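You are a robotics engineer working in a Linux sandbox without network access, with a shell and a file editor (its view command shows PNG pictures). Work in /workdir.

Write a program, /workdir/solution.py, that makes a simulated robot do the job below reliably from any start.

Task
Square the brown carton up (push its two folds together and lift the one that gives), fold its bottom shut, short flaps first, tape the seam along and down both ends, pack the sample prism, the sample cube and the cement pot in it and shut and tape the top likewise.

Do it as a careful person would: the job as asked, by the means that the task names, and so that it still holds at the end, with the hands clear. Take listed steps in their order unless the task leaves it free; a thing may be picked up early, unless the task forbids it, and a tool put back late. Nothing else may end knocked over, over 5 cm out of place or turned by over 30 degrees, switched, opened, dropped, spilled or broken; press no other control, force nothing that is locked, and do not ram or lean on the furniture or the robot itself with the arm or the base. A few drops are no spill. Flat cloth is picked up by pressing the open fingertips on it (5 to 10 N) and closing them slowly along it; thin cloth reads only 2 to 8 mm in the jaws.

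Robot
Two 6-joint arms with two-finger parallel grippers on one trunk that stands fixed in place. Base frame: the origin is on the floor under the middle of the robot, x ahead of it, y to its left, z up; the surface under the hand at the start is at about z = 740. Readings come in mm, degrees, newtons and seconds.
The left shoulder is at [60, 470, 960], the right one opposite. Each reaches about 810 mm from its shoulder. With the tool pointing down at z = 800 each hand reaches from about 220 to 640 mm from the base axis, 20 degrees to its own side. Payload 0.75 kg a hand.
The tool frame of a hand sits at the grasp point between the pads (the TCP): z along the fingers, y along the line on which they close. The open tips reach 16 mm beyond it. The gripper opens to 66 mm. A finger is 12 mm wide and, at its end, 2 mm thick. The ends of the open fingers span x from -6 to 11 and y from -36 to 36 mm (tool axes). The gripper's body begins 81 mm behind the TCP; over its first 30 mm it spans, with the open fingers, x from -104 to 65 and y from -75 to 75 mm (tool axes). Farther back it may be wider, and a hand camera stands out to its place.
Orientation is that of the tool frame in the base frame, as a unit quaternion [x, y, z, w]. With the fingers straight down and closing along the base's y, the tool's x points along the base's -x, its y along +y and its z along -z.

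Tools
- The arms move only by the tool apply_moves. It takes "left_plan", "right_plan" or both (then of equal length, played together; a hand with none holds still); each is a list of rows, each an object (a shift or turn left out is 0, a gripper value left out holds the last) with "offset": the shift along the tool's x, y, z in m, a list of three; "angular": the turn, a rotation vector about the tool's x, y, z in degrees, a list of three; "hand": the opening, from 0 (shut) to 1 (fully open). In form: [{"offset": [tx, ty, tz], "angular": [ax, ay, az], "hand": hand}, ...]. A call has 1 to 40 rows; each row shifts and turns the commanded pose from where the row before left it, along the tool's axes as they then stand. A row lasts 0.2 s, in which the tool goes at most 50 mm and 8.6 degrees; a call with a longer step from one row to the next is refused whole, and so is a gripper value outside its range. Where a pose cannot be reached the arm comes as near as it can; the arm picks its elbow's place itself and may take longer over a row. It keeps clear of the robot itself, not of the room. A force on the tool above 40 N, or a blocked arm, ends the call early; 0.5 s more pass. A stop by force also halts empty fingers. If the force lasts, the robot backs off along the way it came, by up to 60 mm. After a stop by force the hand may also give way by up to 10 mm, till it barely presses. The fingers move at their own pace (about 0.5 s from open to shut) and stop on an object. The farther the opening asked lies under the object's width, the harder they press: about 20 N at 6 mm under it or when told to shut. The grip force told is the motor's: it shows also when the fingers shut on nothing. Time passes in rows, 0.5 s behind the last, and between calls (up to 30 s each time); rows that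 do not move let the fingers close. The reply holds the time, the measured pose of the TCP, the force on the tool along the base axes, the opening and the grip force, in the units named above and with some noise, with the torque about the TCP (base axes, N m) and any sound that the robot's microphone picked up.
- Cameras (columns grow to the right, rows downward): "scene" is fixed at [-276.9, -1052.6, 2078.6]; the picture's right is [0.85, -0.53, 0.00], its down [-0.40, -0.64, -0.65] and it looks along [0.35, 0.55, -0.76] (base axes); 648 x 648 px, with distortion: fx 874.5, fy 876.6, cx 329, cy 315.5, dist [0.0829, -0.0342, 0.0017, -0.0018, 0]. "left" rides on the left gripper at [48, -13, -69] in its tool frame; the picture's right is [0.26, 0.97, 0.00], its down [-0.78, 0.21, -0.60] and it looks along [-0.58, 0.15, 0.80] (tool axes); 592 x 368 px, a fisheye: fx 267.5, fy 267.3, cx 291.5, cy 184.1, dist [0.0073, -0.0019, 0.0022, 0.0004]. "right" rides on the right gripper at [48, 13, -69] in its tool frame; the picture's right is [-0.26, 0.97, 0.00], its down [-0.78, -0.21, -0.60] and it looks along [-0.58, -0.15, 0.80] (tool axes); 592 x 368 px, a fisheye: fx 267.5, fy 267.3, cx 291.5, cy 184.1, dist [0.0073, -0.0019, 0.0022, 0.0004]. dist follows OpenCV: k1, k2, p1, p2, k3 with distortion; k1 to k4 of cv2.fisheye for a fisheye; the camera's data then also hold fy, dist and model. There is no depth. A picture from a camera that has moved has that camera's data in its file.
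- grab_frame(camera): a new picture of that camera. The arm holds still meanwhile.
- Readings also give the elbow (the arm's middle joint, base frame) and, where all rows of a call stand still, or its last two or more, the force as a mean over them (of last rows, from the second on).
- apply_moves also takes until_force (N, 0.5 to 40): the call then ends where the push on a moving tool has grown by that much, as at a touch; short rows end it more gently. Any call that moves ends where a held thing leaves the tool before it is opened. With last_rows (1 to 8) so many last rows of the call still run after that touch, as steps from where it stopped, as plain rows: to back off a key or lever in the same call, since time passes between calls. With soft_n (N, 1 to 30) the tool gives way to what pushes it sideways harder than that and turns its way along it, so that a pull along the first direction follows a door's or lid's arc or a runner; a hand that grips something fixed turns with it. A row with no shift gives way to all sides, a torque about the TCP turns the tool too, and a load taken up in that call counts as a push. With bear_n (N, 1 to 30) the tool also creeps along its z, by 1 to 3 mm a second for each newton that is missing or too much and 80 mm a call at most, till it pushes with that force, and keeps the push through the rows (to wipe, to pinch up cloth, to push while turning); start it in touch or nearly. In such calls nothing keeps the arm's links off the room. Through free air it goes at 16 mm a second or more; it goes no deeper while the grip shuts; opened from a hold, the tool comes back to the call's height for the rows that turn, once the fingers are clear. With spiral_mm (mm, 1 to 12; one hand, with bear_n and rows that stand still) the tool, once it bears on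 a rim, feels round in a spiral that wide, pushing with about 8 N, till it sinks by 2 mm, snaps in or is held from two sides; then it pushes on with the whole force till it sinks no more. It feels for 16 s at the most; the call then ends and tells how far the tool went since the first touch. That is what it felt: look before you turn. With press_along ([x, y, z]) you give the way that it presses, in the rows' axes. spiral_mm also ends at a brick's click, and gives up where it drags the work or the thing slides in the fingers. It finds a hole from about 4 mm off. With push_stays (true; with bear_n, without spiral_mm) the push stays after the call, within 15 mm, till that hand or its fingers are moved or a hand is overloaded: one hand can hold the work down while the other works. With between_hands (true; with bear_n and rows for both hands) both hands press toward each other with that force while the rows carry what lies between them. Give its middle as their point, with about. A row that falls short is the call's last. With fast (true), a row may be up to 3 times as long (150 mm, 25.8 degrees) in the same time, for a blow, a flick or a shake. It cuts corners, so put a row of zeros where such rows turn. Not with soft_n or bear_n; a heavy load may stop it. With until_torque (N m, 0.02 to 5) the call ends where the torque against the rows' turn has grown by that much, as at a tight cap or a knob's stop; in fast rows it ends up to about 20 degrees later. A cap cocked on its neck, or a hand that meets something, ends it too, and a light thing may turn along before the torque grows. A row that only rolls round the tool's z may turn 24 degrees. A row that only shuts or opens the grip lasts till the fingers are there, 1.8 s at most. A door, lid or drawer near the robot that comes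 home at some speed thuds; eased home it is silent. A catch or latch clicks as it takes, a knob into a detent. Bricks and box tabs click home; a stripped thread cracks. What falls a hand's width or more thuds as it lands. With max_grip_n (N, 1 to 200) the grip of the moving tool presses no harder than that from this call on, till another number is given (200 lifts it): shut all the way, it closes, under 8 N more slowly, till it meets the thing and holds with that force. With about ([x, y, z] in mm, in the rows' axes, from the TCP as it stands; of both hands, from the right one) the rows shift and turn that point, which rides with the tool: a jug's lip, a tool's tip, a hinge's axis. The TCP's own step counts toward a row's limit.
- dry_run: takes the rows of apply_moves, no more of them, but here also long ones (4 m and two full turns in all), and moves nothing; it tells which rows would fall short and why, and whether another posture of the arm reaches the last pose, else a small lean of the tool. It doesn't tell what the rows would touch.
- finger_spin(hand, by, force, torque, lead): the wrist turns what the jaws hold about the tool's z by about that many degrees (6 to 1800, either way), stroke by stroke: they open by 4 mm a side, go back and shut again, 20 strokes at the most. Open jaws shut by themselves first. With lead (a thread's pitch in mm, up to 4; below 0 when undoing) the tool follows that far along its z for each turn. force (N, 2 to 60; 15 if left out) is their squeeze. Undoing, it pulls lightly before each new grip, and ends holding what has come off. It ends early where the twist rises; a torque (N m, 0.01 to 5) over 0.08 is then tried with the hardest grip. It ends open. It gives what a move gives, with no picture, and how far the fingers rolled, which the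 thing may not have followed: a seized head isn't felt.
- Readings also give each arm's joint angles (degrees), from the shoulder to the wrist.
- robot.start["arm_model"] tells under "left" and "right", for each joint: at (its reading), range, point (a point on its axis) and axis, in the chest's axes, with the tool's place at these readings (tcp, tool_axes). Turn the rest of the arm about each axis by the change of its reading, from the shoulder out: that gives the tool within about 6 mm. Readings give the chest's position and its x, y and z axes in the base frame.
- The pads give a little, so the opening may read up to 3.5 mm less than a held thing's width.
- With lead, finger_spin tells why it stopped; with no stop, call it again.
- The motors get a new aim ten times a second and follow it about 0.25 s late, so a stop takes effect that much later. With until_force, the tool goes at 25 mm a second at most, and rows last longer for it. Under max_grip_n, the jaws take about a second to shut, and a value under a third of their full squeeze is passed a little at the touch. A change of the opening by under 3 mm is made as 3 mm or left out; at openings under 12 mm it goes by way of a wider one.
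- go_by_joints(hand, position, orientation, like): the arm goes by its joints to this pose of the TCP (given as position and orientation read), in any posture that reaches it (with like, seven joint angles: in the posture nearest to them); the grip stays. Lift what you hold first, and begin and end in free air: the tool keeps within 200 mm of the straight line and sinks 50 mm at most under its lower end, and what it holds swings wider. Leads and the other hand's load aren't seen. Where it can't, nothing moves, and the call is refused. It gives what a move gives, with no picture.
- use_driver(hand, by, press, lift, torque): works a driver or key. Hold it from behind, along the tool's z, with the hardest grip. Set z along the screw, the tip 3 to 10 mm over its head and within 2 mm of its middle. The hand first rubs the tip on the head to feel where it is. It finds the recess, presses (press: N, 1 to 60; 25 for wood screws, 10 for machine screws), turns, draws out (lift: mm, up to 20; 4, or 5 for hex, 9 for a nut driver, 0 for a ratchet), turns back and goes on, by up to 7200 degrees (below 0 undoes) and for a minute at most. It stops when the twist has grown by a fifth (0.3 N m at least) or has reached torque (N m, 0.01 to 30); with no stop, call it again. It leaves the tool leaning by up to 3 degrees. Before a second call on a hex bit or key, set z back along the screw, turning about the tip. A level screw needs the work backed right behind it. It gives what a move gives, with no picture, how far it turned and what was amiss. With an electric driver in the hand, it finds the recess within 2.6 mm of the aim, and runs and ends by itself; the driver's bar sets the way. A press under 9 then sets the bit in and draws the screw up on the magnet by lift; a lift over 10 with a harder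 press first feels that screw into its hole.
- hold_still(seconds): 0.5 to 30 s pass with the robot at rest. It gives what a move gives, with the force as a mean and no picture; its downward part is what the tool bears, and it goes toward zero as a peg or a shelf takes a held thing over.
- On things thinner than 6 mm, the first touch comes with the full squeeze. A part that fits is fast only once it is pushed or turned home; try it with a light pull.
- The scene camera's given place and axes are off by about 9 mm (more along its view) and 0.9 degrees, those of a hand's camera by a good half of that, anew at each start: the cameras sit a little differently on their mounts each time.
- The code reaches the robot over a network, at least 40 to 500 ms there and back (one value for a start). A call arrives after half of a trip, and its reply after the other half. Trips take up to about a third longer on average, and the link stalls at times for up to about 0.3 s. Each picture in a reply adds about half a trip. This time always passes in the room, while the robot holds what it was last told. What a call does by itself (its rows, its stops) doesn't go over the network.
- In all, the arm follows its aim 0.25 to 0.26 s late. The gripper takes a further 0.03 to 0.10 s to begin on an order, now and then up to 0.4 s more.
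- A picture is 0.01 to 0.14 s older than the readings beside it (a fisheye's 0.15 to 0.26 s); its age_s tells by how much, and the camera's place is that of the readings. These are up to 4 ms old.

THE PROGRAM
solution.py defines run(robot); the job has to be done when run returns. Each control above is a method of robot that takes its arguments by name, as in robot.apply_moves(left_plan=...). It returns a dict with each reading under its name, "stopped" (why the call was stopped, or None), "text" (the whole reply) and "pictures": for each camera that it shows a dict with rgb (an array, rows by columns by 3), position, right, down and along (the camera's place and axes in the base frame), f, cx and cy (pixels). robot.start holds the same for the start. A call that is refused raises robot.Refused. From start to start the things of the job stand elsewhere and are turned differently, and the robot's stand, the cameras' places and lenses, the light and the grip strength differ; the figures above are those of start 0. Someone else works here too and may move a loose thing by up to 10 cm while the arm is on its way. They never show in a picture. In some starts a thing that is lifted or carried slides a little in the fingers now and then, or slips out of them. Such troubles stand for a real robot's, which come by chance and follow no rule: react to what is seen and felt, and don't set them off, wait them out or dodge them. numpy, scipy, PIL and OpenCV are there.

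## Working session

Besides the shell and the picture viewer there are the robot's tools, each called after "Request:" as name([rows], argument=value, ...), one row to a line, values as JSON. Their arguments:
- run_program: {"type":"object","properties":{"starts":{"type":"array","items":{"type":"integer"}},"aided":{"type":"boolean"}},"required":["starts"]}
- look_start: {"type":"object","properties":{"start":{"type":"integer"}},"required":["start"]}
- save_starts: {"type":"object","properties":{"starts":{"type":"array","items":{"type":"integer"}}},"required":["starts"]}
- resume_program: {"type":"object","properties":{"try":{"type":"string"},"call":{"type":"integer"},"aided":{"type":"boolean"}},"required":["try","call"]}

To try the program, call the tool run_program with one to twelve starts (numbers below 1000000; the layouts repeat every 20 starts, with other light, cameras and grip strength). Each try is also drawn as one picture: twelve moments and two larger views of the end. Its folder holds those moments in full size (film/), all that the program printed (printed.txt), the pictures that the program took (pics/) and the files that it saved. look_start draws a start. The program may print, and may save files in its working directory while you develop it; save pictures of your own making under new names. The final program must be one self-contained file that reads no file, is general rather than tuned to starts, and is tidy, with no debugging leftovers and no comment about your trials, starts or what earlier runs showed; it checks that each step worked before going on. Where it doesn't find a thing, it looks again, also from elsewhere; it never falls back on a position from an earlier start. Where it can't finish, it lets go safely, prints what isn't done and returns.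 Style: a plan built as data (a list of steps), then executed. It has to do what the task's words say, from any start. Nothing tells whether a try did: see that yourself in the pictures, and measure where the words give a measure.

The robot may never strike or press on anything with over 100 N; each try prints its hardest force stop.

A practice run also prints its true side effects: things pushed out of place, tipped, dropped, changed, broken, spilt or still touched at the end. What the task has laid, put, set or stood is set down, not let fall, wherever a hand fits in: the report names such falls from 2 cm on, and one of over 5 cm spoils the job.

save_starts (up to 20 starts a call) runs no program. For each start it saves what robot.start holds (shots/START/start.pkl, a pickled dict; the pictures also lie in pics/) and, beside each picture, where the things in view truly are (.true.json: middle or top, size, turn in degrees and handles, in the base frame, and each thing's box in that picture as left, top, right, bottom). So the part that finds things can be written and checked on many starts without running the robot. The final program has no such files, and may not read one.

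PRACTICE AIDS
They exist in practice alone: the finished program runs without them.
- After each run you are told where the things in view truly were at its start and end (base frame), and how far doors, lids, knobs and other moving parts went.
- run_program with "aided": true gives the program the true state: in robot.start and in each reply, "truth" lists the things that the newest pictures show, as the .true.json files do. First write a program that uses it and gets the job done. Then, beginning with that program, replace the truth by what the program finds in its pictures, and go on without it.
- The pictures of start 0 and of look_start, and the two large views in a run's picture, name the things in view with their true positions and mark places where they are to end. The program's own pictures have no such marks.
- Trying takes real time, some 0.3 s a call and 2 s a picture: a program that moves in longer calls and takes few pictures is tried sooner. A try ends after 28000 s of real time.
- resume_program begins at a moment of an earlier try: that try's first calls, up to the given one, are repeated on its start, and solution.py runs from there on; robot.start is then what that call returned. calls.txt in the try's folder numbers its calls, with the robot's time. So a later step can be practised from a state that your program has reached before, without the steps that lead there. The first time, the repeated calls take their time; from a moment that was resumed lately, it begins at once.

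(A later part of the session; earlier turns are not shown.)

```bash
cd /workdir; ls; wc -l src/*.py; cat src/a_head.py
```

```text
dev
pics
runs
shots
solution.py
src
start0
tmp
  155 src/a_head.py
  401 src/b_arm.py
  278 src/c_vision.py
  210 src/d_things.py
   55 src/e_job.py
   12 src/f_plan.py
 1111 total
"""Erects a carton, tapes its bottom, packs three goods in it, then shuts and tapes its top.

The job is the list PLAN at the end of this file; run() works through it. Lengths are in mm,
angles in degrees, forces in N; a pose is a 4 x 4 matrix, in the base frame unless said otherwise.
"""
import itertools
from collections import namedtuple

import cv2
import numpy as np
from scipy import ndimage
from scipy.spatial.transform import Rotation

TABLE = 740.0
X, Y, Z = np.eye(3)
NONE = np.zeros(3)


class Trouble(Exception):
    """A step did not go as meant."""


# ------------------------------------------------------------------------------------ geometry

def vec(*values):
    return np.array(values, float)


def norm(v):
    return np.linalg.norm(v, axis=-1)


def unit(v):
    v = np.asarray(v, float)
    return v / np.maximum(norm(v), 1e-9)[..., None]


def sind(angle):
    return np.sin(np.radians(angle))


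def cosd(angle):
    return np.cos(np.radians(angle))


def atand(y, x):
    return np.degrees(np.arctan2(y, x))


def wrap(angle, period=360):
    return (angle + period / 2) % period - period / 2


def heading(angle):
    return vec(cosd(angle), sind(angle), 0)


def from_rotvec(v):
    return Rotation.from_rotvec(np.radians(v)).as_matrix()


def rotvec(T):
    return np.degrees(Rotation.from_matrix(T[..., :3, :3]).as_rotvec())


def rot(axis, angle):
    return from_rotvec(unit(axis) * angle)


def spin(axis, angles):
    """Rotations about a coordinate axis (0, 1 or 2) for an array of angles."""
    c, s = cosd(angles), sind(angles)
    i, j = (axis + 1) % 3, (axis + 2) % 3
    R = np.zeros(np.shape(angles) + (3, 3))
    R[..., axis, axis] = 1
    R[..., i, i], R[..., j, j], R[..., i, j], R[..., j, i] = c, c, -s, s
    return R


def pose(place=NONE, R=np.eye(3)):
    place = np.asarray(place, float)
    T = np.zeros(np.broadcast_shapes(place.shape[:-1], R.shape[:-2]) + (4, 4))
    T[..., :3, :3], T[..., :3, 3], T[..., 3, 3] = R, place, 1
    return T


def level(x, y, z, yaw):
    return pose((x, y, z), spin(2, yaw))


def yaw_of(T):
    return atand(T[1, 0], T[0, 0])


def small(x):
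    """The pose for three shifts and a rotation vector."""
    return pose(x[..., :3], from_rotvec(x[..., 3:6]))


def inv(T):
    R = np.swapaxes(T[..., :3, :3], -1, -2)
    return pose(-(R @ T[..., :3, 3:])[..., 0], R)


def apply(T, points):
    """Points through one pose, or rows of points through each of many poses."""
    points = np.asarray(points, float)
    if T.ndim == 2:
        return points @ T[:3, :3].T + T[:3, 3]
    return points @ np.swapaxes(T[..., :3, :3], -1, -2) + T[..., None, :3, 3]


def shifted(T, by):
    return pose(T[:3, 3] + by, T[:3, :3])


def turned(T, axis, angle, about):
    R = rot(axis, angle)
    return pose(about + R @ (T[:3, 3] - about), R @ T[:3, :3])


def blend(A, B, t):
    return pose(A[:3, 3] + t * (B[:3, 3] - A[:3, 3]), A[:3, :3] @ from_rotvec(t * rotvec(inv(A) @ B)))


def gap(A, B):
    """Distance and angle between poses."""
    return norm(A[..., :3, 3] - B[..., :3, 3]), norm(rotvec(inv(A) @ B))


def grid(*ranges):
    return np.array(list(itertools.product(*ranges)), float)


def span(half, step):
    n = int(round(half / step))
    return np.arange(-n, n + 1) * step


def box_distance(T, half, points):
    """How far points lie outside a box (negative inside)."""
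    d = np.abs(apply(inv(T), points)) - half
    return norm(np.maximum(d, 0)) + np.minimum(d.max(-1), 0)


def robust_fit(residuals, x, sigma, scale, rounds=3):
    """Gauss-Newton steps on Cauchy-weighted residuals, with each x held near 0 by its sigma."""
    for _ in range(rounds):
        r = residuals(x)
        J = np.column_stack([(residuals(x + 0.01 * e) - r) / 0.01 for e in np.eye(len(x))])
        w = 1 / (scale ** 2 + r ** 2)
        x = x - np.linalg.solve(J.T * w @ J + np.diag(sigma ** -2.0), J.T @ (w * r) + x / sigma ** 2)
    return x
```

```bash
cd /workdir; cat src/b_arm.py
```

```text
# ---------------------------------------------------------------------------------------- arms

SIDES = ("left", "right")
SIGN = {"left": -1, "right": 1}
UPPER_ARM, UPPER_BEND, FOREARM, HAND = 305.9, 11.25, 300.0, 199.7
REACH = 594.0                                           # of the wrist, from the shoulder
LIMITS = np.array([[-175, 175], [-104, 70], [2, 178], [-175, 175], [-105, 126], [-175, 175]], float)
HOME = vec(0, -20, 90, 0, 100, 0)
STIFFNESS = np.radians([60, 240, 200, 60, 125, 22])     # N m a degree
SAG = vec(0, 0.18, 0.11, 0.68, 0.26, 2.0)               # degrees a N m of the arm's own weight
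FRICTION = vec(0.12, 0.12, 0.15, 0.13, 0.14, 0.18)      # degrees
LOADED_FRICTION = vec(0, 0.097, 0.056, 0, 0.25, 0)      # degrees a N m
# Spread of an arm's errors: six joint zeros, its stand's pose, its camera's pose.
ERROR_SPREAD = vec(2, 2, 2, 5, 2, 2, 4, 4, 4, 0.5, 0.5, 0.5, 4, 4, 4, 0.5, 0.5, 0.5)
FINGERTIP = vec(2.5, 0, 16)
# Balls (x, y, z, radius) that cover a finger, from its pad outward, and the rest of the hand.
FINGER_BALLS = np.array([(3, 2, 12, 7), (4, 5, 1, 9), (7, 9, -12, 12), (10, 14, -29, 16), (12, 22, -52, 21),
                         (-7, 8, -27, 13), (-12, 13, -50, 19)], float)
HAND_BALLS = np.array([(0, 52, -102, 25), (0, -52, -102, 25), (0, 0, -108, 32), (-80, 0, -102, 28),
                       (-45, 0, -125, 26), (48, 0, -88, 24), (0, 0, -152, 38), (0, 0, -200, 38)], float)
PLATFORM_FRONT, PLATFORM_TOP = 172.0, 848.0             # of the slab that the arms stand on
PLATFORM = (pose((PLATFORM_FRONT - 290, 0, PLATFORM_TOP - 130)), vec(300, 640, 140))
TABLE_TOP = (pose((500, 0, TABLE - 200)), vec(1000, 1500, 200))


def shoulder(side):
    return vec(60, -470 * SIGN[side], 960)


def chain(side, q):
    """Tool pose, elbow, wrist and joint axes for joint angles (one set or rows of them)."""
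    s = SIGN[side]
    waist = spin(2, s * q[..., 0])
    fore = waist @ spin(1, q[..., 1] + q[..., 2])
    rolled = fore @ spin(2, s * q[..., 3])
    tool = rolled @ spin(1, q[..., 4]) @ spin(2, s * q[..., 5])
    elbow = shoulder(side) + UPPER_ARM * (waist @ spin(1, q[..., 1] + UPPER_BEND))[..., 2]
    wrist = elbow + FOREARM * fore[..., 2]
    axes = [s * waist[..., 2], waist[..., 1], waist[..., 1], s * fore[..., 2], rolled[..., 1], s * tool[..., 2]]
    return pose(wrist + HAND * tool[..., 2], tool), elbow, wrist, np.stack(axes, -2)


def forward(side, q):
    return chain(side, q)[0]


def inverse(side, T, wrist_up):
    """Joint angles for tool poses, with the wrist bent down or up; NaN where out of reach."""
    s, k = SIGN[side], -1 if wrist_up else 1
    w = T[..., :3, 3] - HAND * T[..., :3, 2] - shoulder(side)
    d = np.where((norm(w) > 60) & (norm(w) < UPPER_ARM + FOREARM - 1), norm(w), np.nan)
    waist, line = atand(w[..., 1], w[..., 0]), atand(norm(w[..., :2]), w[..., 2])
    upper = line - np.degrees(np.arccos((UPPER_ARM ** 2 + d * d - FOREARM ** 2) / (2 * UPPER_ARM * d)))
    fore = line + np.degrees(np.arccos((FOREARM ** 2 + d * d - UPPER_ARM ** 2) / (2 * FOREARM * d)))
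    M = np.swapaxes(spin(2, waist) @ spin(1, fore), -1, -2) @ T[..., :3, :3]
    return np.stack([s * waist, upper - UPPER_BEND, fore - upper + UPPER_BEND,
                     s * atand(k * M[..., 1, 2], k * M[..., 0, 2]),
                     k * np.degrees(np.arccos(np.clip(M[..., 2, 2], -1, 1))),
                     s * atand(k * M[..., 2, 1], -k * M[..., 2, 0])], -1)


def joint_margin(q):
    return np.nan_to_num(np.minimum(q - LIMITS[:, 0], LIMITS[:, 1] - q), nan=-1).min(-1)


def pointing(place, toward, down, roll=0, at=FINGERTIP):
    """The tool pose that points along a heading, dips by `down` and has its point `at` on `place`."""
    z = unit(toward) * cosd(down) - Z * sind(down)
    y = unit(np.cross(Z, toward))
    R = np.column_stack([np.cross(y, z), y, z]) @ spin(2, roll)
    return pose(place - R @ at, R)


class Arm:
    """One arm: its measured errors, how it sags and yields, and what it was last told."""

    def __init__(self, side, reply):
        self.side = side
        self.set_errors(np.zeros(18))
        self.read(reply)
        self.contact = FINGERTIP                        # where pushes act, in the tool frame
        self.load = (0.0, NONE)                         # a held thing's weight and centre
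        self.cargo = np.zeros((0, 4))                   # balls that cover a held thing
        self.let_be()

    def set_errors(self, errors):
        self.errors = errors
        self.stand = pose(shoulder(self.side)) @ small(errors[6:12]) @ pose(-shoulder(self.side))
        s = SIGN[self.side]
        along = unit((-0.577, -0.1535 * s, 0.802))
        down = unit(np.cross(along, (-0.257 * s, 0.966, 0)))
        self.mount = small(errors[12:]) @ pose((48, 12.7 * s, -70), np.column_stack([np.cross(down, along), down, along]))

    def read(self, reply):
        self.q = np.delete(np.array(reply[self.side + "_joint angles"], float), 2)
        self.width = reply[self.side + "_width"]

    def let_be(self):
        """Takes the joints as they stand for the aim."""
        self.aim, self.push, self.way = self.q.copy(), NONE, np.zeros(6)
        self.sent = self.unrubbed = self.aim + self.lead(self.aim, NONE, self.way)

    def tool(self, q=None):
        """The true tool pose at joint readings (the present ones if none are given)."""
        return self.stand @ forward(self.side, (self.q if q is None else q) + self.errors[:6])

    @property
    def goal(self):
        return self.tool(self.aim)

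    @property
    def tip(self):
        return apply(self.tool(), self.contact)

    def joints(self, T, wrist_up=False):
        return inverse(self.side, inv(self.stand) @ T, wrist_up) - self.errors[:6]

    def nearest_joints(self, T, near):
        both = near + wrap(np.array([self.joints(T, up) for up in (False, True)]) - near)
        q = both[np.argmin(np.abs(both - near).sum(1))]
        if joint_margin(q) < 0.5 or np.abs(q - near).max() > 35:
            raise Trouble(f"the {self.side} arm cannot reach {np.round(T[:3, 3])}")
        return q

    def stretch(self, T):
        return norm(T[:3, 3] - HAND * T[:3, 2] - apply(self.stand, shoulder(self.side)))

    def within_reach(self, pose_at, lean=0):
        """pose_at(angle) for the least angle, from `lean` on, that brings the wrist within reach."""
        for angle in np.arange(lean, lean + 60, 0.5):
            if self.stretch(pose_at(angle)) < REACH:
                return pose_at(angle)
        raise Trouble(f"the {self.side} arm cannot reach that far")

    def lead(self, q, push, way):
        """How far the command must lie beyond joint angles q to hold them and to push as asked."""
        T, elbow, wrist, axes = chain(self.side, q)
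        pivots = np.array([shoulder(self.side)] * 2 + [elbow] + [wrist] * 3)

        def lever(point):
            return np.cross(axes, point - pivots) / 1000

        weight = -7.55 * lever(apply(T, (-10, 0, -112)))[:, 2] - 7.36 * lever((elbow + wrist) / 2)[:, 2] * (np.arange(6) < 3)
        torque = lever(apply(T, self.contact)) @ push + lever(apply(T, self.load[1]))[:, 2] * self.load[0]
        return torque / STIFFNESS - weight * SAG + 0.85 * way * (FRICTION + LOADED_FRICTION * np.abs(weight - torque))

    def set_aim(self, q, push=NONE):
        unrubbed = q + self.lead(q, push, 0)
        self.way = np.clip(self.way + np.clip((unrubbed - self.unrubbed) / 0.3, -0.7, 0.7), -1, 1)
        self.aim, self.push, self.unrubbed, self.sent = q, push, unrubbed, q + self.lead(q, push, self.way)

    def row(self, q, push, opening):
        """Advances the aim and gives the row of apply_moves that does so."""
        before = forward(self.side, self.sent)
        self.set_aim(q, push)
        step = inv(before) @ forward(self.side, self.sent)
        row = {"offset": (step[:3, 3] / 1000).tolist(), "angular": rotvec(step).tolist()}
        return row if opening is None else dict(row, hand=float(opening))

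    def compliance(self, direction):
        """Millimetres that the contact point yields for each newton along a direction."""
        give = self.lead(self.aim, direction, 0) - self.lead(self.aim, NONE, 0)
        return (apply(self.tool(self.aim + give), self.contact) - apply(self.goal, self.contact)) @ direction

    def finger_balls(self):
        half = FINGER_BALLS + (0, self.width / 2, 0, 0)
        return np.vstack([half, half * (1, -1, 1, 1)])

    def balls(self, q, cargo=True):
        """Centres and radii of balls that cover fingers, hand, held thing and forearm at joints q."""
        local = np.vstack([self.finger_balls(), HAND_BALLS] + [self.cargo] * cargo)
        T, elbow, wrist, _ = chain(self.side, q + self.errors[:6])
        forearm = np.stack([wrist + t * (elbow - wrist) for t in (0.2, 0.4, 0.6, 0.8, 1)], -2)
        centres = np.concatenate([apply(T, local[:, :3]), forearm], -2)
        return apply(self.stand, centres), np.r_[local[:, 3], [36] * 5]


class Rig:
    """Moves both arms, takes pictures and keeps free travel clear of the known things."""

    def __init__(self, robot):
        self.robot = robot
        self.arms = {side: Arm(side, robot.start) for side in SIDES}
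        self.scene_shift = np.eye(4)
        self.obstacles = {"platform": PLATFORM, "table": TABLE_TOP}
        self.gains = {}
        self.heard = []

    def call(self, control, **arguments):
        try:
            reply = getattr(self.robot, control)(**arguments)
        except self.robot.Refused as refusal:
            log('refused', control, refusal)  #dev
            raise Trouble(f"{control} was refused: {refusal}") from refusal
        record(self, control, reply)  #dev
        if "left_width" in reply:
            for arm in self.arms.values():
                arm.read(reply)
        self.heard += str(reply.get("heard") or "").replace(",", " ").split()
        return reply

    def play(self, paths, openings=None, **options):
        """Runs rows of (joint angles, push) for one arm or both."""
        count = max(map(len, paths.values()))
        for first in range(0, count, 40):
            plans = {side + "_plan": [self.arms[side].row(*path[min(i, len(path) - 1)], (openings or {}).get(side))
                                      for i in range(first, min(count, first + 40))] for side, path in paths.items()}
            try:
                reply = self.call("apply_moves", **plans, **options)
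                fault = reply["stopped"] or next((f"{key}: {reply[key]}" for key in reply if "out of reach" in key), None)
            except Trouble as refusal:
                fault = str(refusal)
            if fault:
                for side in paths:
                    self.relax(side)
                raise Trouble(fault.split(";")[0])

    def relax(self, side):
        """Commands the arm to stay where it is, so that its command is known again."""
        self.arms[side].let_be()
        try:
            self.swing(side, self.arms[side].aim)
        except Trouble:
            self.arms[side].let_be()

    def swing(self, side, q):
        arm = self.arms[side]
        before = dict(vars(arm))
        arm.set_aim(q)
        T = forward(side, arm.sent)
        try:
            reply = self.call("go_by_joints", hand=side, position=T[:3, 3].tolist(), like=np.insert(arm.sent, 2, 0).tolist(),
                              orientation=Rotation.from_matrix(T[:3, :3]).as_quat().tolist())
        except Trouble:
            vars(arm).update(before)
            raise
        if reply["stopped"] or np.abs(arm.q - q).max() > 12:
            arm.let_be()
            raise Trouble(reply["stopped"] or f"the {side} arm took another posture")

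    def move(self, speed=25, turn=5, rest=1, opening=None, **targets):
        """Straight moves through waypoints, each a pose or (pose, push); speeds are for one row."""
        legs = {side: [w if isinstance(w, tuple) else (w, NONE) for w in (way if isinstance(way, list) else [way])]
                for side, way in targets.items()}
        paths = {side: [(self.arms[side].aim, self.arms[side].push)] for side in legs}
        for k in range(max(map(len, legs.values()))):
            starts = {side: (self.arms[side].tool(path[-1][0]), path[-1][1]) for side, path in paths.items()}
            ends = {side: way[min(k, len(way) - 1)] for side, way in legs.items()}
            rows = 1
            for side in legs:
                distance, angle = gap(starts[side][0], ends[side][0])
                strain = norm(ends[side][1] - starts[side][1])
                rows = max(rows, int(np.ceil(max((distance + strain) / speed, (distance + 7 * strain) / 36, angle / turn))))
            for side, path in paths.items():
                (A, f), (B, g) = starts[side], ends[side]
                for t in np.arange(1, rows + 1) / rows:
                    path.append((self.arms[side].nearest_joints(blend(A, B, t), path[-1][0]), f + t * (g - f)))
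        self.play({side: path[1:] + path[-1:] * rest for side, path in paths.items()}, dict.fromkeys(legs, opening))

    def shift(self, side, *steps, speed=20):
        """Moves a hand by one shift after another."""
        T = self.arms[side].goal
        self.move(speed=speed, **{side: [shifted(T, by) for by in np.cumsum(steps, 0)]})

    def settle(self, side, T, push=NONE, axes=(1, 1, 1)):
        """Brings a hand in free air onto a pose by its readings; gives the trim that this took."""
        trim = NONE
        for _ in range(4):
            self.move(speed=8, rest=2, **{side: (shifted(T, trim), push)})
            miss = (T[:3, 3] - self.arms[side].tool()[:3, 3]) * axes
            if norm(miss) < 0.8 or norm(miss) > 12:
                break
            trim = trim + 0.8 * miss
        return trim

    def grip(self, side, opening, force=200):
        arm = self.arms[side]
        self.play({side: [(arm.aim, arm.push)] * (6 if force < 200 else 3)}, {side: opening}, max_grip_n=force)
        return arm.width

    def clearance(self, side, q, ignore=()):
        """The least distance of the arm at joints q (rows of them) from the obstacles and the other arm."""
        centres, radii = self.arms[side].balls(q)
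        other = self.arms[SIDES[side == "left"]]
        there, sizes = other.balls(other.q)
        room = (norm(centres[..., None, :] - there) - sizes).min(-1) - 10
        for name, box in self.obstacles.items():
            if name not in ignore:
                room = np.minimum(room, box_distance(*box, centres))
        return np.nan_to_num(room - radii, nan=-1e3).min(-1)

    def route(self, side, q):
        """Joint waypoints to q that keep clear of everything, the plainest first."""
        start = self.arms[side].aim
        need = min(18, self.clearance(side, np.array([start, q])).min() - 3)

        def raised(p, by):
            return np.maximum(p - (0, by, 0, 0, 0, 0), LIMITS[:, 0] + 5)

        lifts = (15, 30, 45)
        options = [[]] + [[raised(p, by)] for by in lifts for p in (start, q)]
        options += [[raised(start, by), raised(q, by)] for by in lifts]
        options += [[raised(start, a), HOME, raised(q, b)] for a in (0, 30) for b in (0, 30)]
        rated = []
        for vias in options:
            stops = [start] + vias + [q]
            room = min(self.clearance(side, np.linspace(a, b, 30)).min() for a, b in zip(stops, stops[1:]))
            if room >= need:
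                yield stops[1:]
            rated.append((room, stops[1:]))
        room, stops = max(rated, key=lambda r: r[0])
        if room > min(0, need - 12):
            yield stops

    def travel(self, side, goal, wrist_up=False):
        """Takes an arm through free air to joint angles or to a tool pose."""
        arm = self.arms[side]
        q = arm.joints(goal, wrist_up) if goal.ndim == 2 else goal
        if joint_margin(q) < 0.5:
            raise Trouble(f"the {side} arm cannot reach {np.round(goal[:3, 3]) if goal.ndim == 2 else 'that posture'}")
        fault = Trouble(f"no free way for the {side} arm")
        for attempt in range(3):
            stops = next(itertools.islice(self.route(side, q), attempt, None), None)
            if stops is None:
                break
            try:
                for stop in stops:
                    (self.carry if len(arm.cargo) else self.stride)(side, stop)
                return
            except Trouble as trouble:
                fault = trouble
                if len(arm.cargo):
                    break
        raise fault

    def stride(self, side, q):
        start = self.arms[side].aim
        parts = int(np.ceil((np.abs(q - start) / vec(50, 40, 40, 100, 70, 180)).max() + 1e-6))
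        for stop in np.linspace(start, q, parts + 1)[1:]:
            self.swing(side, stop)

    def carry(self, side, q):
        """Like stride, but in slow rows, for a hand that holds something."""
        start = self.arms[side].aim
        poses = forward(side, np.linspace(start, q, 21))
        distance, angle = gap(poses[:-1], poses[1:])
        rows = int(np.ceil(max(distance.max() * 20 / 25, angle.max() * 20 / 5, np.abs(q - start).max() / 8, 1)))
        self.play({side: [(p, NONE) for p in np.linspace(start, q, rows + 1)[1:]] + [(q, NONE)]})

    def go_home(self, *sides):
        for side in sides or SIDES:
            self.travel(side, HOME)

    def look(self, camera):
        """A new picture, with the camera's true pose and the parts of the robot that may hide things."""
        if camera in SIDES:
            self.call("hold_still", seconds=0.5)
        view = View(self.call("grab_frame", camera=camera)["pictures"][camera])
        hiding = [np.column_stack(arm.balls(arm.q, cargo=False)) for arm in self.arms.values()]
        if camera in SIDES:
            arm = self.arms[camera]
            view.q, view.T = arm.q, arm.tool() @ arm.mount
            hiding[SIDES.index(camera)] = hiding[SIDES.index(camera)][:2 * len(FINGER_BALLS)]
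        else:
            view.given, view.T = view.T, view.T @ self.scene_shift
        view.camera, view.hiding = camera, np.vstack(hiding)
        if camera not in self.gains:
            self.gains[camera] = view.table_gains()
        view.gains = self.gains[camera]
        keep_view(self, view)  #dev
        return view

    def viewpoints(self, side, target, places, room=30):
        """Joint angles, and for each its place's number, that put the hand's camera at places, facing a target."""
        arm = self.arms[side]
        along = unit(target - places)
        right = unit(np.cross(along, Z + 0.01 * X))
        R = np.stack([right, np.cross(along, right), along], -1)[:, None] @ spin(2, np.arange(0, 360, 20)) @ spin(0, -14)
        tools = pose(places[:, None], R).reshape(-1, 4, 4) @ inv(arm.mount)
        q = np.vstack([arm.joints(tools, up) for up in (False, True)])
        index = np.tile(np.repeat(np.arange(len(places)), R.shape[1]), 2)
        fine = (joint_margin(q) > 8) & (np.abs(q[:, 4]) > 15) & (q[:, 2] > 35)
        q, index = q[fine], index[fine]
        fine = self.clearance(side, q) > room
        return q[fine], index[fine]

    def look_at(self, side, target, wish):
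        """A picture of a target from the free place nearest to the one wished."""
        places = wish + grid(span(120, 60), span(120, 60), (-30, 0, 40, 90))
        q, index = self.viewpoints(side, target, places)
        cost = norm(places[index] - wish) + np.abs(q - self.arms[side].aim) @ vec(0.3, 0.3, 0.3, 0.5, 0.5, 0.2)
        for k in np.argsort(cost)[:3]:
            try:
                self.travel(side, q[k])
                return self.look(side)
            except Trouble:
                if len(self.arms[side].cargo):
                    raise
        raise Trouble(f"the {side} hand finds no place to look from")
```

```bash
cd /workdir; cat src/c_vision.py
```

```text
# -------------------------------------------------------------------------------------- vision

class View:
    """A picture with its camera; each tint is an image that is high on things of that colour."""

    def __init__(self, picture):
        R = np.column_stack([picture["right"], picture["down"], picture["along"]]).astype(float)
        self.T = pose(picture["position"], Rotation.from_matrix(R).as_matrix())
        self.focal = vec(picture["f"], picture.get("fy", picture["f"]))
        self.centre = vec(picture["cx"], picture["cy"])
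        self.dist = np.asarray(picture.get("dist", np.zeros(5)), float)
        self.fisheye = picture.get("model") == "fisheye"
        self.hiding = np.zeros((0, 4))
        self.rgb = np.asarray(picture["rgb"])
        self.size = vec(self.rgb.shape[1], self.rgb.shape[0])
        self.gains = np.ones(3)
        self.tints = {}

    def table_gains(self):
        """The colour gains that make the table, which fills most of a wide picture, neutral."""
        points = grid(range(220, 760, 12), range(-680, 300, 12), (TABLE,))
        column, row = self.project(points[self.sees(points)]).astype(int).T
        colours = self.rgb[row, column] + 1.0
        colours = colours[colours.sum(1) > 0.6 * np.percentile(colours.sum(1), 75)]
        shares = colours / colours.mean(1, keepdims=True)
        warmth = shares[:, 0] - shares[:, 2]
        return 1 / np.median(shares[warmth < np.percentile(warmth, 15) + 0.2], 0) if len(shares) > 50 else np.ones(3)

    def tint(self, name):
        if name not in self.tints:
            red, green, blue = cv2.split(cv2.GaussianBlur((self.rgb * self.gains).astype(np.float32), (0, 0), 0.6))
            total = red + green + blue + 20
            self.tints[name] = {"brown": lambda: (red - blue) / total,
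                                "orange": lambda: np.maximum((red - blue) / total - 0.15, 0),
                                "blue": lambda: np.maximum((blue - red) / total, 0),
                                "red": lambda: np.maximum((red - green) / total - 0.05, 0),
                                "grey": lambda: 0.5 * np.log(total),
                                "light": lambda: total / np.percentile(total, 75)}[name]()
        return self.tints[name]

    def sample(self, name, uv):
        return ndimage.map_coordinates(self.tint(name), [uv[..., 1], uv[..., 0]], order=1, mode="nearest")

    def lens(self, P):
        """Pixels of points in the camera's frame."""
        k = self.dist
        if self.fisheye:
            r = np.maximum(norm(P[..., :2]), 1e-9)
            t = np.minimum(np.arctan2(r, P[..., 2]), 1.6)
            t2 = t * t
            scale = t * (1 + t2 * (k[0] + t2 * (k[1] + t2 * (k[2] + t2 * k[3])))) / r
            return P[..., :2] * scale[..., None] * self.focal + self.centre
        x, y = np.moveaxis(P[..., :2] / np.maximum(P[..., 2:], 1e-6), -1, 0)
        r2 = np.minimum(x * x + y * y, 1.2)
        scale = 1 + r2 * (k[0] + r2 * (k[1] + r2 * k[4]))
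        return np.stack([x * scale + 2 * k[2] * x * y + k[3] * (r2 + 2 * x * x),
                         y * scale + k[2] * (r2 + 2 * y * y) + 2 * k[3] * x * y], -1) * self.focal + self.centre

    def project(self, points):
        return self.lens(apply(inv(self.T), points))

    def rays(self, uv):
        flat, k = (uv - self.centre) / self.focal, self.dist
        if self.fisheye:
            t = r = np.maximum(norm(flat), 1e-9)
            for _ in range(5):
                t2 = t * t
                t = r / (1 + t2 * (k[0] + t2 * (k[1] + t2 * (k[2] + t2 * k[3]))))
            P = np.column_stack([flat * (np.sin(t) / r)[:, None], np.cos(t)])
        else:
            P = np.column_stack([flat, np.ones(len(flat))])
            for _ in range(6):
                P[:, :2] -= (self.lens(P) - uv) / self.focal
        return unit(P) @ self.T[:3, :3].T

    def framed(self, uv, border=4):
        return ((uv > border) & (uv < self.size - 1 - border)).all(-1)

    def sees(self, points):
        """Which points lie in the picture and are not hidden by the robot."""
        offset, balls = points - self.T[:3, 3], self.hiding[:, :3] - self.T[:3, 3]
        depth = unit(offset) @ balls.T
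        hidden = ((balls ** 2).sum(1) - depth ** 2 < self.hiding[:, 3] ** 2) & (depth > 0) & (depth < norm(offset)[..., None] + 5)
        hidden, eye = hidden.any(-1), self.T[:3, 3]
        for z in (PLATFORM_TOP, PLATFORM_TOP - 55):
            crossing = eye + offset * ((z - eye[2]) / np.minimum(offset[..., 2:], -1e-6))
            hidden |= (points[..., 2] < z) & (crossing[..., 0] < PLATFORM_FRONT) & (np.abs(crossing[..., 1]) < 640)
        return self.framed(self.project(points)) & ~hidden


class Solid:
    """A thing's shape as tinted boxes."""

    def __init__(self, frames, halves, tints):
        self.frames, self.halves, self.tints = np.array(frames), np.array(halves, float), np.array(tints)

    def __add__(self, other):
        return Solid([*self.frames, *other.frames], [*self.halves, *other.halves], [*self.tints, *other.tints])

    def at(self, T):
        return Solid(T @ self.frames, self.halves, self.tints)

    def points(self, box, local):
        return np.einsum("nij,nj->ni", self.frames[box, :3, :3], local * self.halves[box]) + self.frames[box, :3, 3]

    def edge_points(self, step):
        """Points along the boxes' edges: each one's box, its place there (from -1 to 1) and its edge's axis."""
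        found = []
        for box, half in enumerate(self.halves):
            for axis in range(3):
                count = int(2 * half[axis] / step + 0.4)
                along = (np.arange(count) + 0.5) / max(count, 1) * 2 - 1
                for corner in itertools.product((-1, 1), repeat=2):
                    local = np.insert(np.tile(vec(*corner), (count, 1)), axis, along, axis=1)
                    found.append(np.column_stack([[box] * count, local, [axis] * count]))
        found = np.vstack(found)
        return found[:, 0].astype(int), found[:, 1:4], found[:, 4].astype(int)

    def cast(self, origin, rays):
        """Distance to, and number of, the first box that each ray meets."""
        R = self.frames[:, :3, :3]
        start = np.einsum("bij,bi->bj", R, origin - self.frames[:, :3, 3])[:, None]
        way = rays @ R + 1e-12
        a, b = (-self.halves[:, None] - start) / way, (self.halves[:, None] - start) / way
        enter, leave = np.minimum(a, b).max(2), np.maximum(a, b).min(2)
        enter = np.where((enter <= leave) & (enter > 0), enter, np.inf)
        return enter.min(0), enter.argmin(0)


def block(centre, half, tint, yaw=0):
    return Solid([level(*centre, yaw)], [half], [tint])


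def drum(centre, radius, half_height, tint, strips=12):
    half = (radius * cosd(90 / strips) * 1.004, radius * sind(90 / strips) * 1.004, half_height)
    return Solid([level(*centre, 180 * i / strips) for i in range(strips)], [half] * strips, [tint] * strips)


Outline = namedtuple("Outline", "box local uv normal")


def pick(outline, which):
    return Outline(*(field[which] for field in outline))


def outline_in(view, solid, step=8):
    """The edge points at which a tint ends in the picture (of grey things, all in sight), with their normals."""
    box, local, axis = solid.edge_points(step)
    points = solid.points(box, local)
    uv = view.project(points)
    tangent = unit(view.project(points + solid.frames[box, :3, axis]) - uv)
    line = Outline(box, local, uv, np.column_stack([-tangent[:, 1], tangent[:, 0]]))
    depth, origin = norm(points - view.T[:3, 3]), view.T[:3, 3]
    keep = view.sees(points) & (solid.cast(origin, unit(points - origin))[0] > depth - 1) & (solid.tints[box] != "")
    line = pick(line, keep)

    def own(pixels):
        distance, hit = solid.cast(origin, view.rays(line.uv + pixels * line.normal))
        return np.isfinite(distance) & (solid.tints[hit] == solid.tints[line.box])

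    ahead, behind = ~own(0.2) & ~own(4) & own(-2), ~own(-0.2) & ~own(-4) & own(2)
    line.normal[behind] *= -1
    return pick(line, (ahead ^ behind) | (solid.tints[line.box] == "grey"))


def steps_across(view, solid, line, uv, width):
    """How much each outline point's tint falls across pixels uv (..., points, 2); 0 by the dark robot."""
    fall = np.zeros(uv.shape[:-1])
    for tint in set(solid.tints[line.box]):
        own = solid.tints[line.box] == tint
        inner, outer = (uv[..., own, :] + s * width * line.normal[own] for s in (-1, 1))
        step = view.sample(tint, inner) - view.sample(tint, outer)
        if tint == "grey":
            step = 2 * np.abs(step)
        lit = view.sample("light", uv[..., own, :] + (width + 2) * line.normal[own]) > 0.36
        fall[..., own] = step * (lit | (tint in ("orange", "blue", "red")))
    return fall * view.framed(uv)


def match_edges(view, solid, reach, step=8):
    """The outline points that have an edge within reach, moved onto it; and how many were sought."""
    line = outline_in(view, solid, step)
    offsets = span(reach + 0.5, 0.5)
    fall = steps_across(view, solid, line, line.uv + offsets[:, None, None] * line.normal, 1.5)
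    best = np.argmax(fall * (1 - 0.3 * np.abs(offsets) / reach)[:, None], 0)
    inner = np.clip(best, 1, len(offsets) - 2)
    a, b, c = (fall[inner + k, np.arange(len(best))] for k in (-1, 0, 1))
    offset = offsets[inner] + 0.5 * np.clip((a - c) / (2 * (a - 2 * b + c) - 1e-9), -1, 1)
    found = (b > 0.05) & (a > 0) & (c > 0) & (best == inner)
    sought = view.sample("light", line.uv + 3.5 * line.normal) > 0.36
    return pick(line._replace(uv=line.uv + offset[:, None] * line.normal), found), int((found | sought).sum())


def sweep(views, solid, moves, width=4):
    """Of many rigid moves of a solid, the one that lays its outline best on the pictures."""
    score = np.zeros(len(moves))
    for view in views:
        line = outline_in(view, solid, 12)
        line = pick(line, slice(None, None, 1 + len(line.box) // 90))
        uv = view.project(apply(moves, solid.points(line.box, line.local)))
        score += np.clip(steps_across(view, solid, line, uv, width), -0.05, 0.13).sum(1)
    return moves[np.argmax(score)]


Fit = namedtuple("Fit", "x share count matches")


def fit(views, shape, sigma, reaches=(9, 6, 4, 3), step=8):
    """The parameters x that lay shape(x) on the pictures' edges, and the share of its outline that then fits."""
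    x, sigma = np.zeros(len(sigma)), np.asarray(sigma, float)

    def misses(x):
        solid = shape(x)
        return np.concatenate([((view.project(solid.points(m.box, m.local)) - m.uv) * m.normal).sum(1)
                               for view, m in zip(views, matches)])

    for reach in reaches:
        matches, sought = zip(*(match_edges(view, shape(x), reach, step) for view in views))
        x = robust_fit(misses, x, sigma, max(1.0, reach / 3))
    count = int((np.abs(misses(x)) < 1.6).sum())
    return Fit(x, count / max(sum(sought), 1), count, matches)


class TopView:
    """Pictures laid flat on a level plane: rows run along x, columns along y."""

    def __init__(self, x_range, y_range, cell):
        self.cell, self.xs, self.ys = cell, np.arange(*x_range, cell), np.arange(*y_range, cell)

    def lay(self, view, name, z):
        """A tint on the plane at height z, and where the view really shows that plane."""
        points = np.stack(np.meshgrid(self.xs, self.ys, [z], indexing="ij"), -1)[:, :, 0]
        uv = view.project(points)
        coarse = view.sees(points[::3, ::3]).repeat(3, 0).repeat(3, 1)[:len(self.xs), :len(self.ys)]
        return view.sample(name, uv), coarse & view.framed(uv) & (view.sample("light", uv) > 0.25)

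    def votes(self, views, name, z, threshold):
        """From -1 to 1: how surely the plane at z has a tint above a threshold."""
        total, weight = 0, 0
        for view in views:
            tint, shown = self.lay(view, name, z)
            total, weight = total + shown * np.clip((tint - threshold) / 0.04, -1, 1), weight + shown
        return (total / (weight + 0.5)).astype(np.float32)

    def median(self, views, name, z):
        """A tint on the plane at z, less each view's own median, as most views show it; 0 where none does."""
        layers = [np.ma.array(tint, mask=~shown) for tint, shown in (self.lay(view, name, z) for view in views)]
        return np.ma.median(np.ma.array([layer - np.ma.median(layer) for layer in layers]), 0).filled(0).astype(np.float32)

    def kernel(self, yaw, size, weigh):
        """weigh(u, v) on cells round the middle, in axes turned by yaw."""
        x, y = np.meshgrid(span(size, self.cell), span(size, self.cell), indexing="ij")
        return weigh(x * cosd(yaw) + y * sind(yaw), y * cosd(yaw) - x * sind(yaw)).astype(np.float32)

    def respond(self, image, yaw, size, weigh):
        return cv2.filter2D(image, -1, self.kernel(yaw, size, weigh), borderType=cv2.BORDER_CONSTANT)

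    def peaks(self, yaws, score_at, count=1):
        """Score, x, y and yaw of the highest separate points of the maps score_at(yaw)."""
        scores = np.array([score_at(yaw) for yaw in yaws])
        top, found = scores.max(0), []
        for _ in range(count):
            i, j = np.unravel_index(np.argmax(top), top.shape)
            found.append((float(top[i, j]), self.xs[i], self.ys[j], yaws[np.argmax(scores[:, i, j])]))
            top[np.hypot(self.xs[:, None] - self.xs[i], self.ys - self.ys[j]) < 30] = -np.inf
        return found


def rectangle(u, v, half_u, half_v):
    return (np.abs(u) <= half_u) & (np.abs(v) <= half_v)


def contrast(inside, around):
    """A kernel that gives 1 where all inside votes yes and all around votes no."""
    around = around & ~inside
    return 0.5 * inside / inside.sum() - 0.5 * around / around.sum()
```

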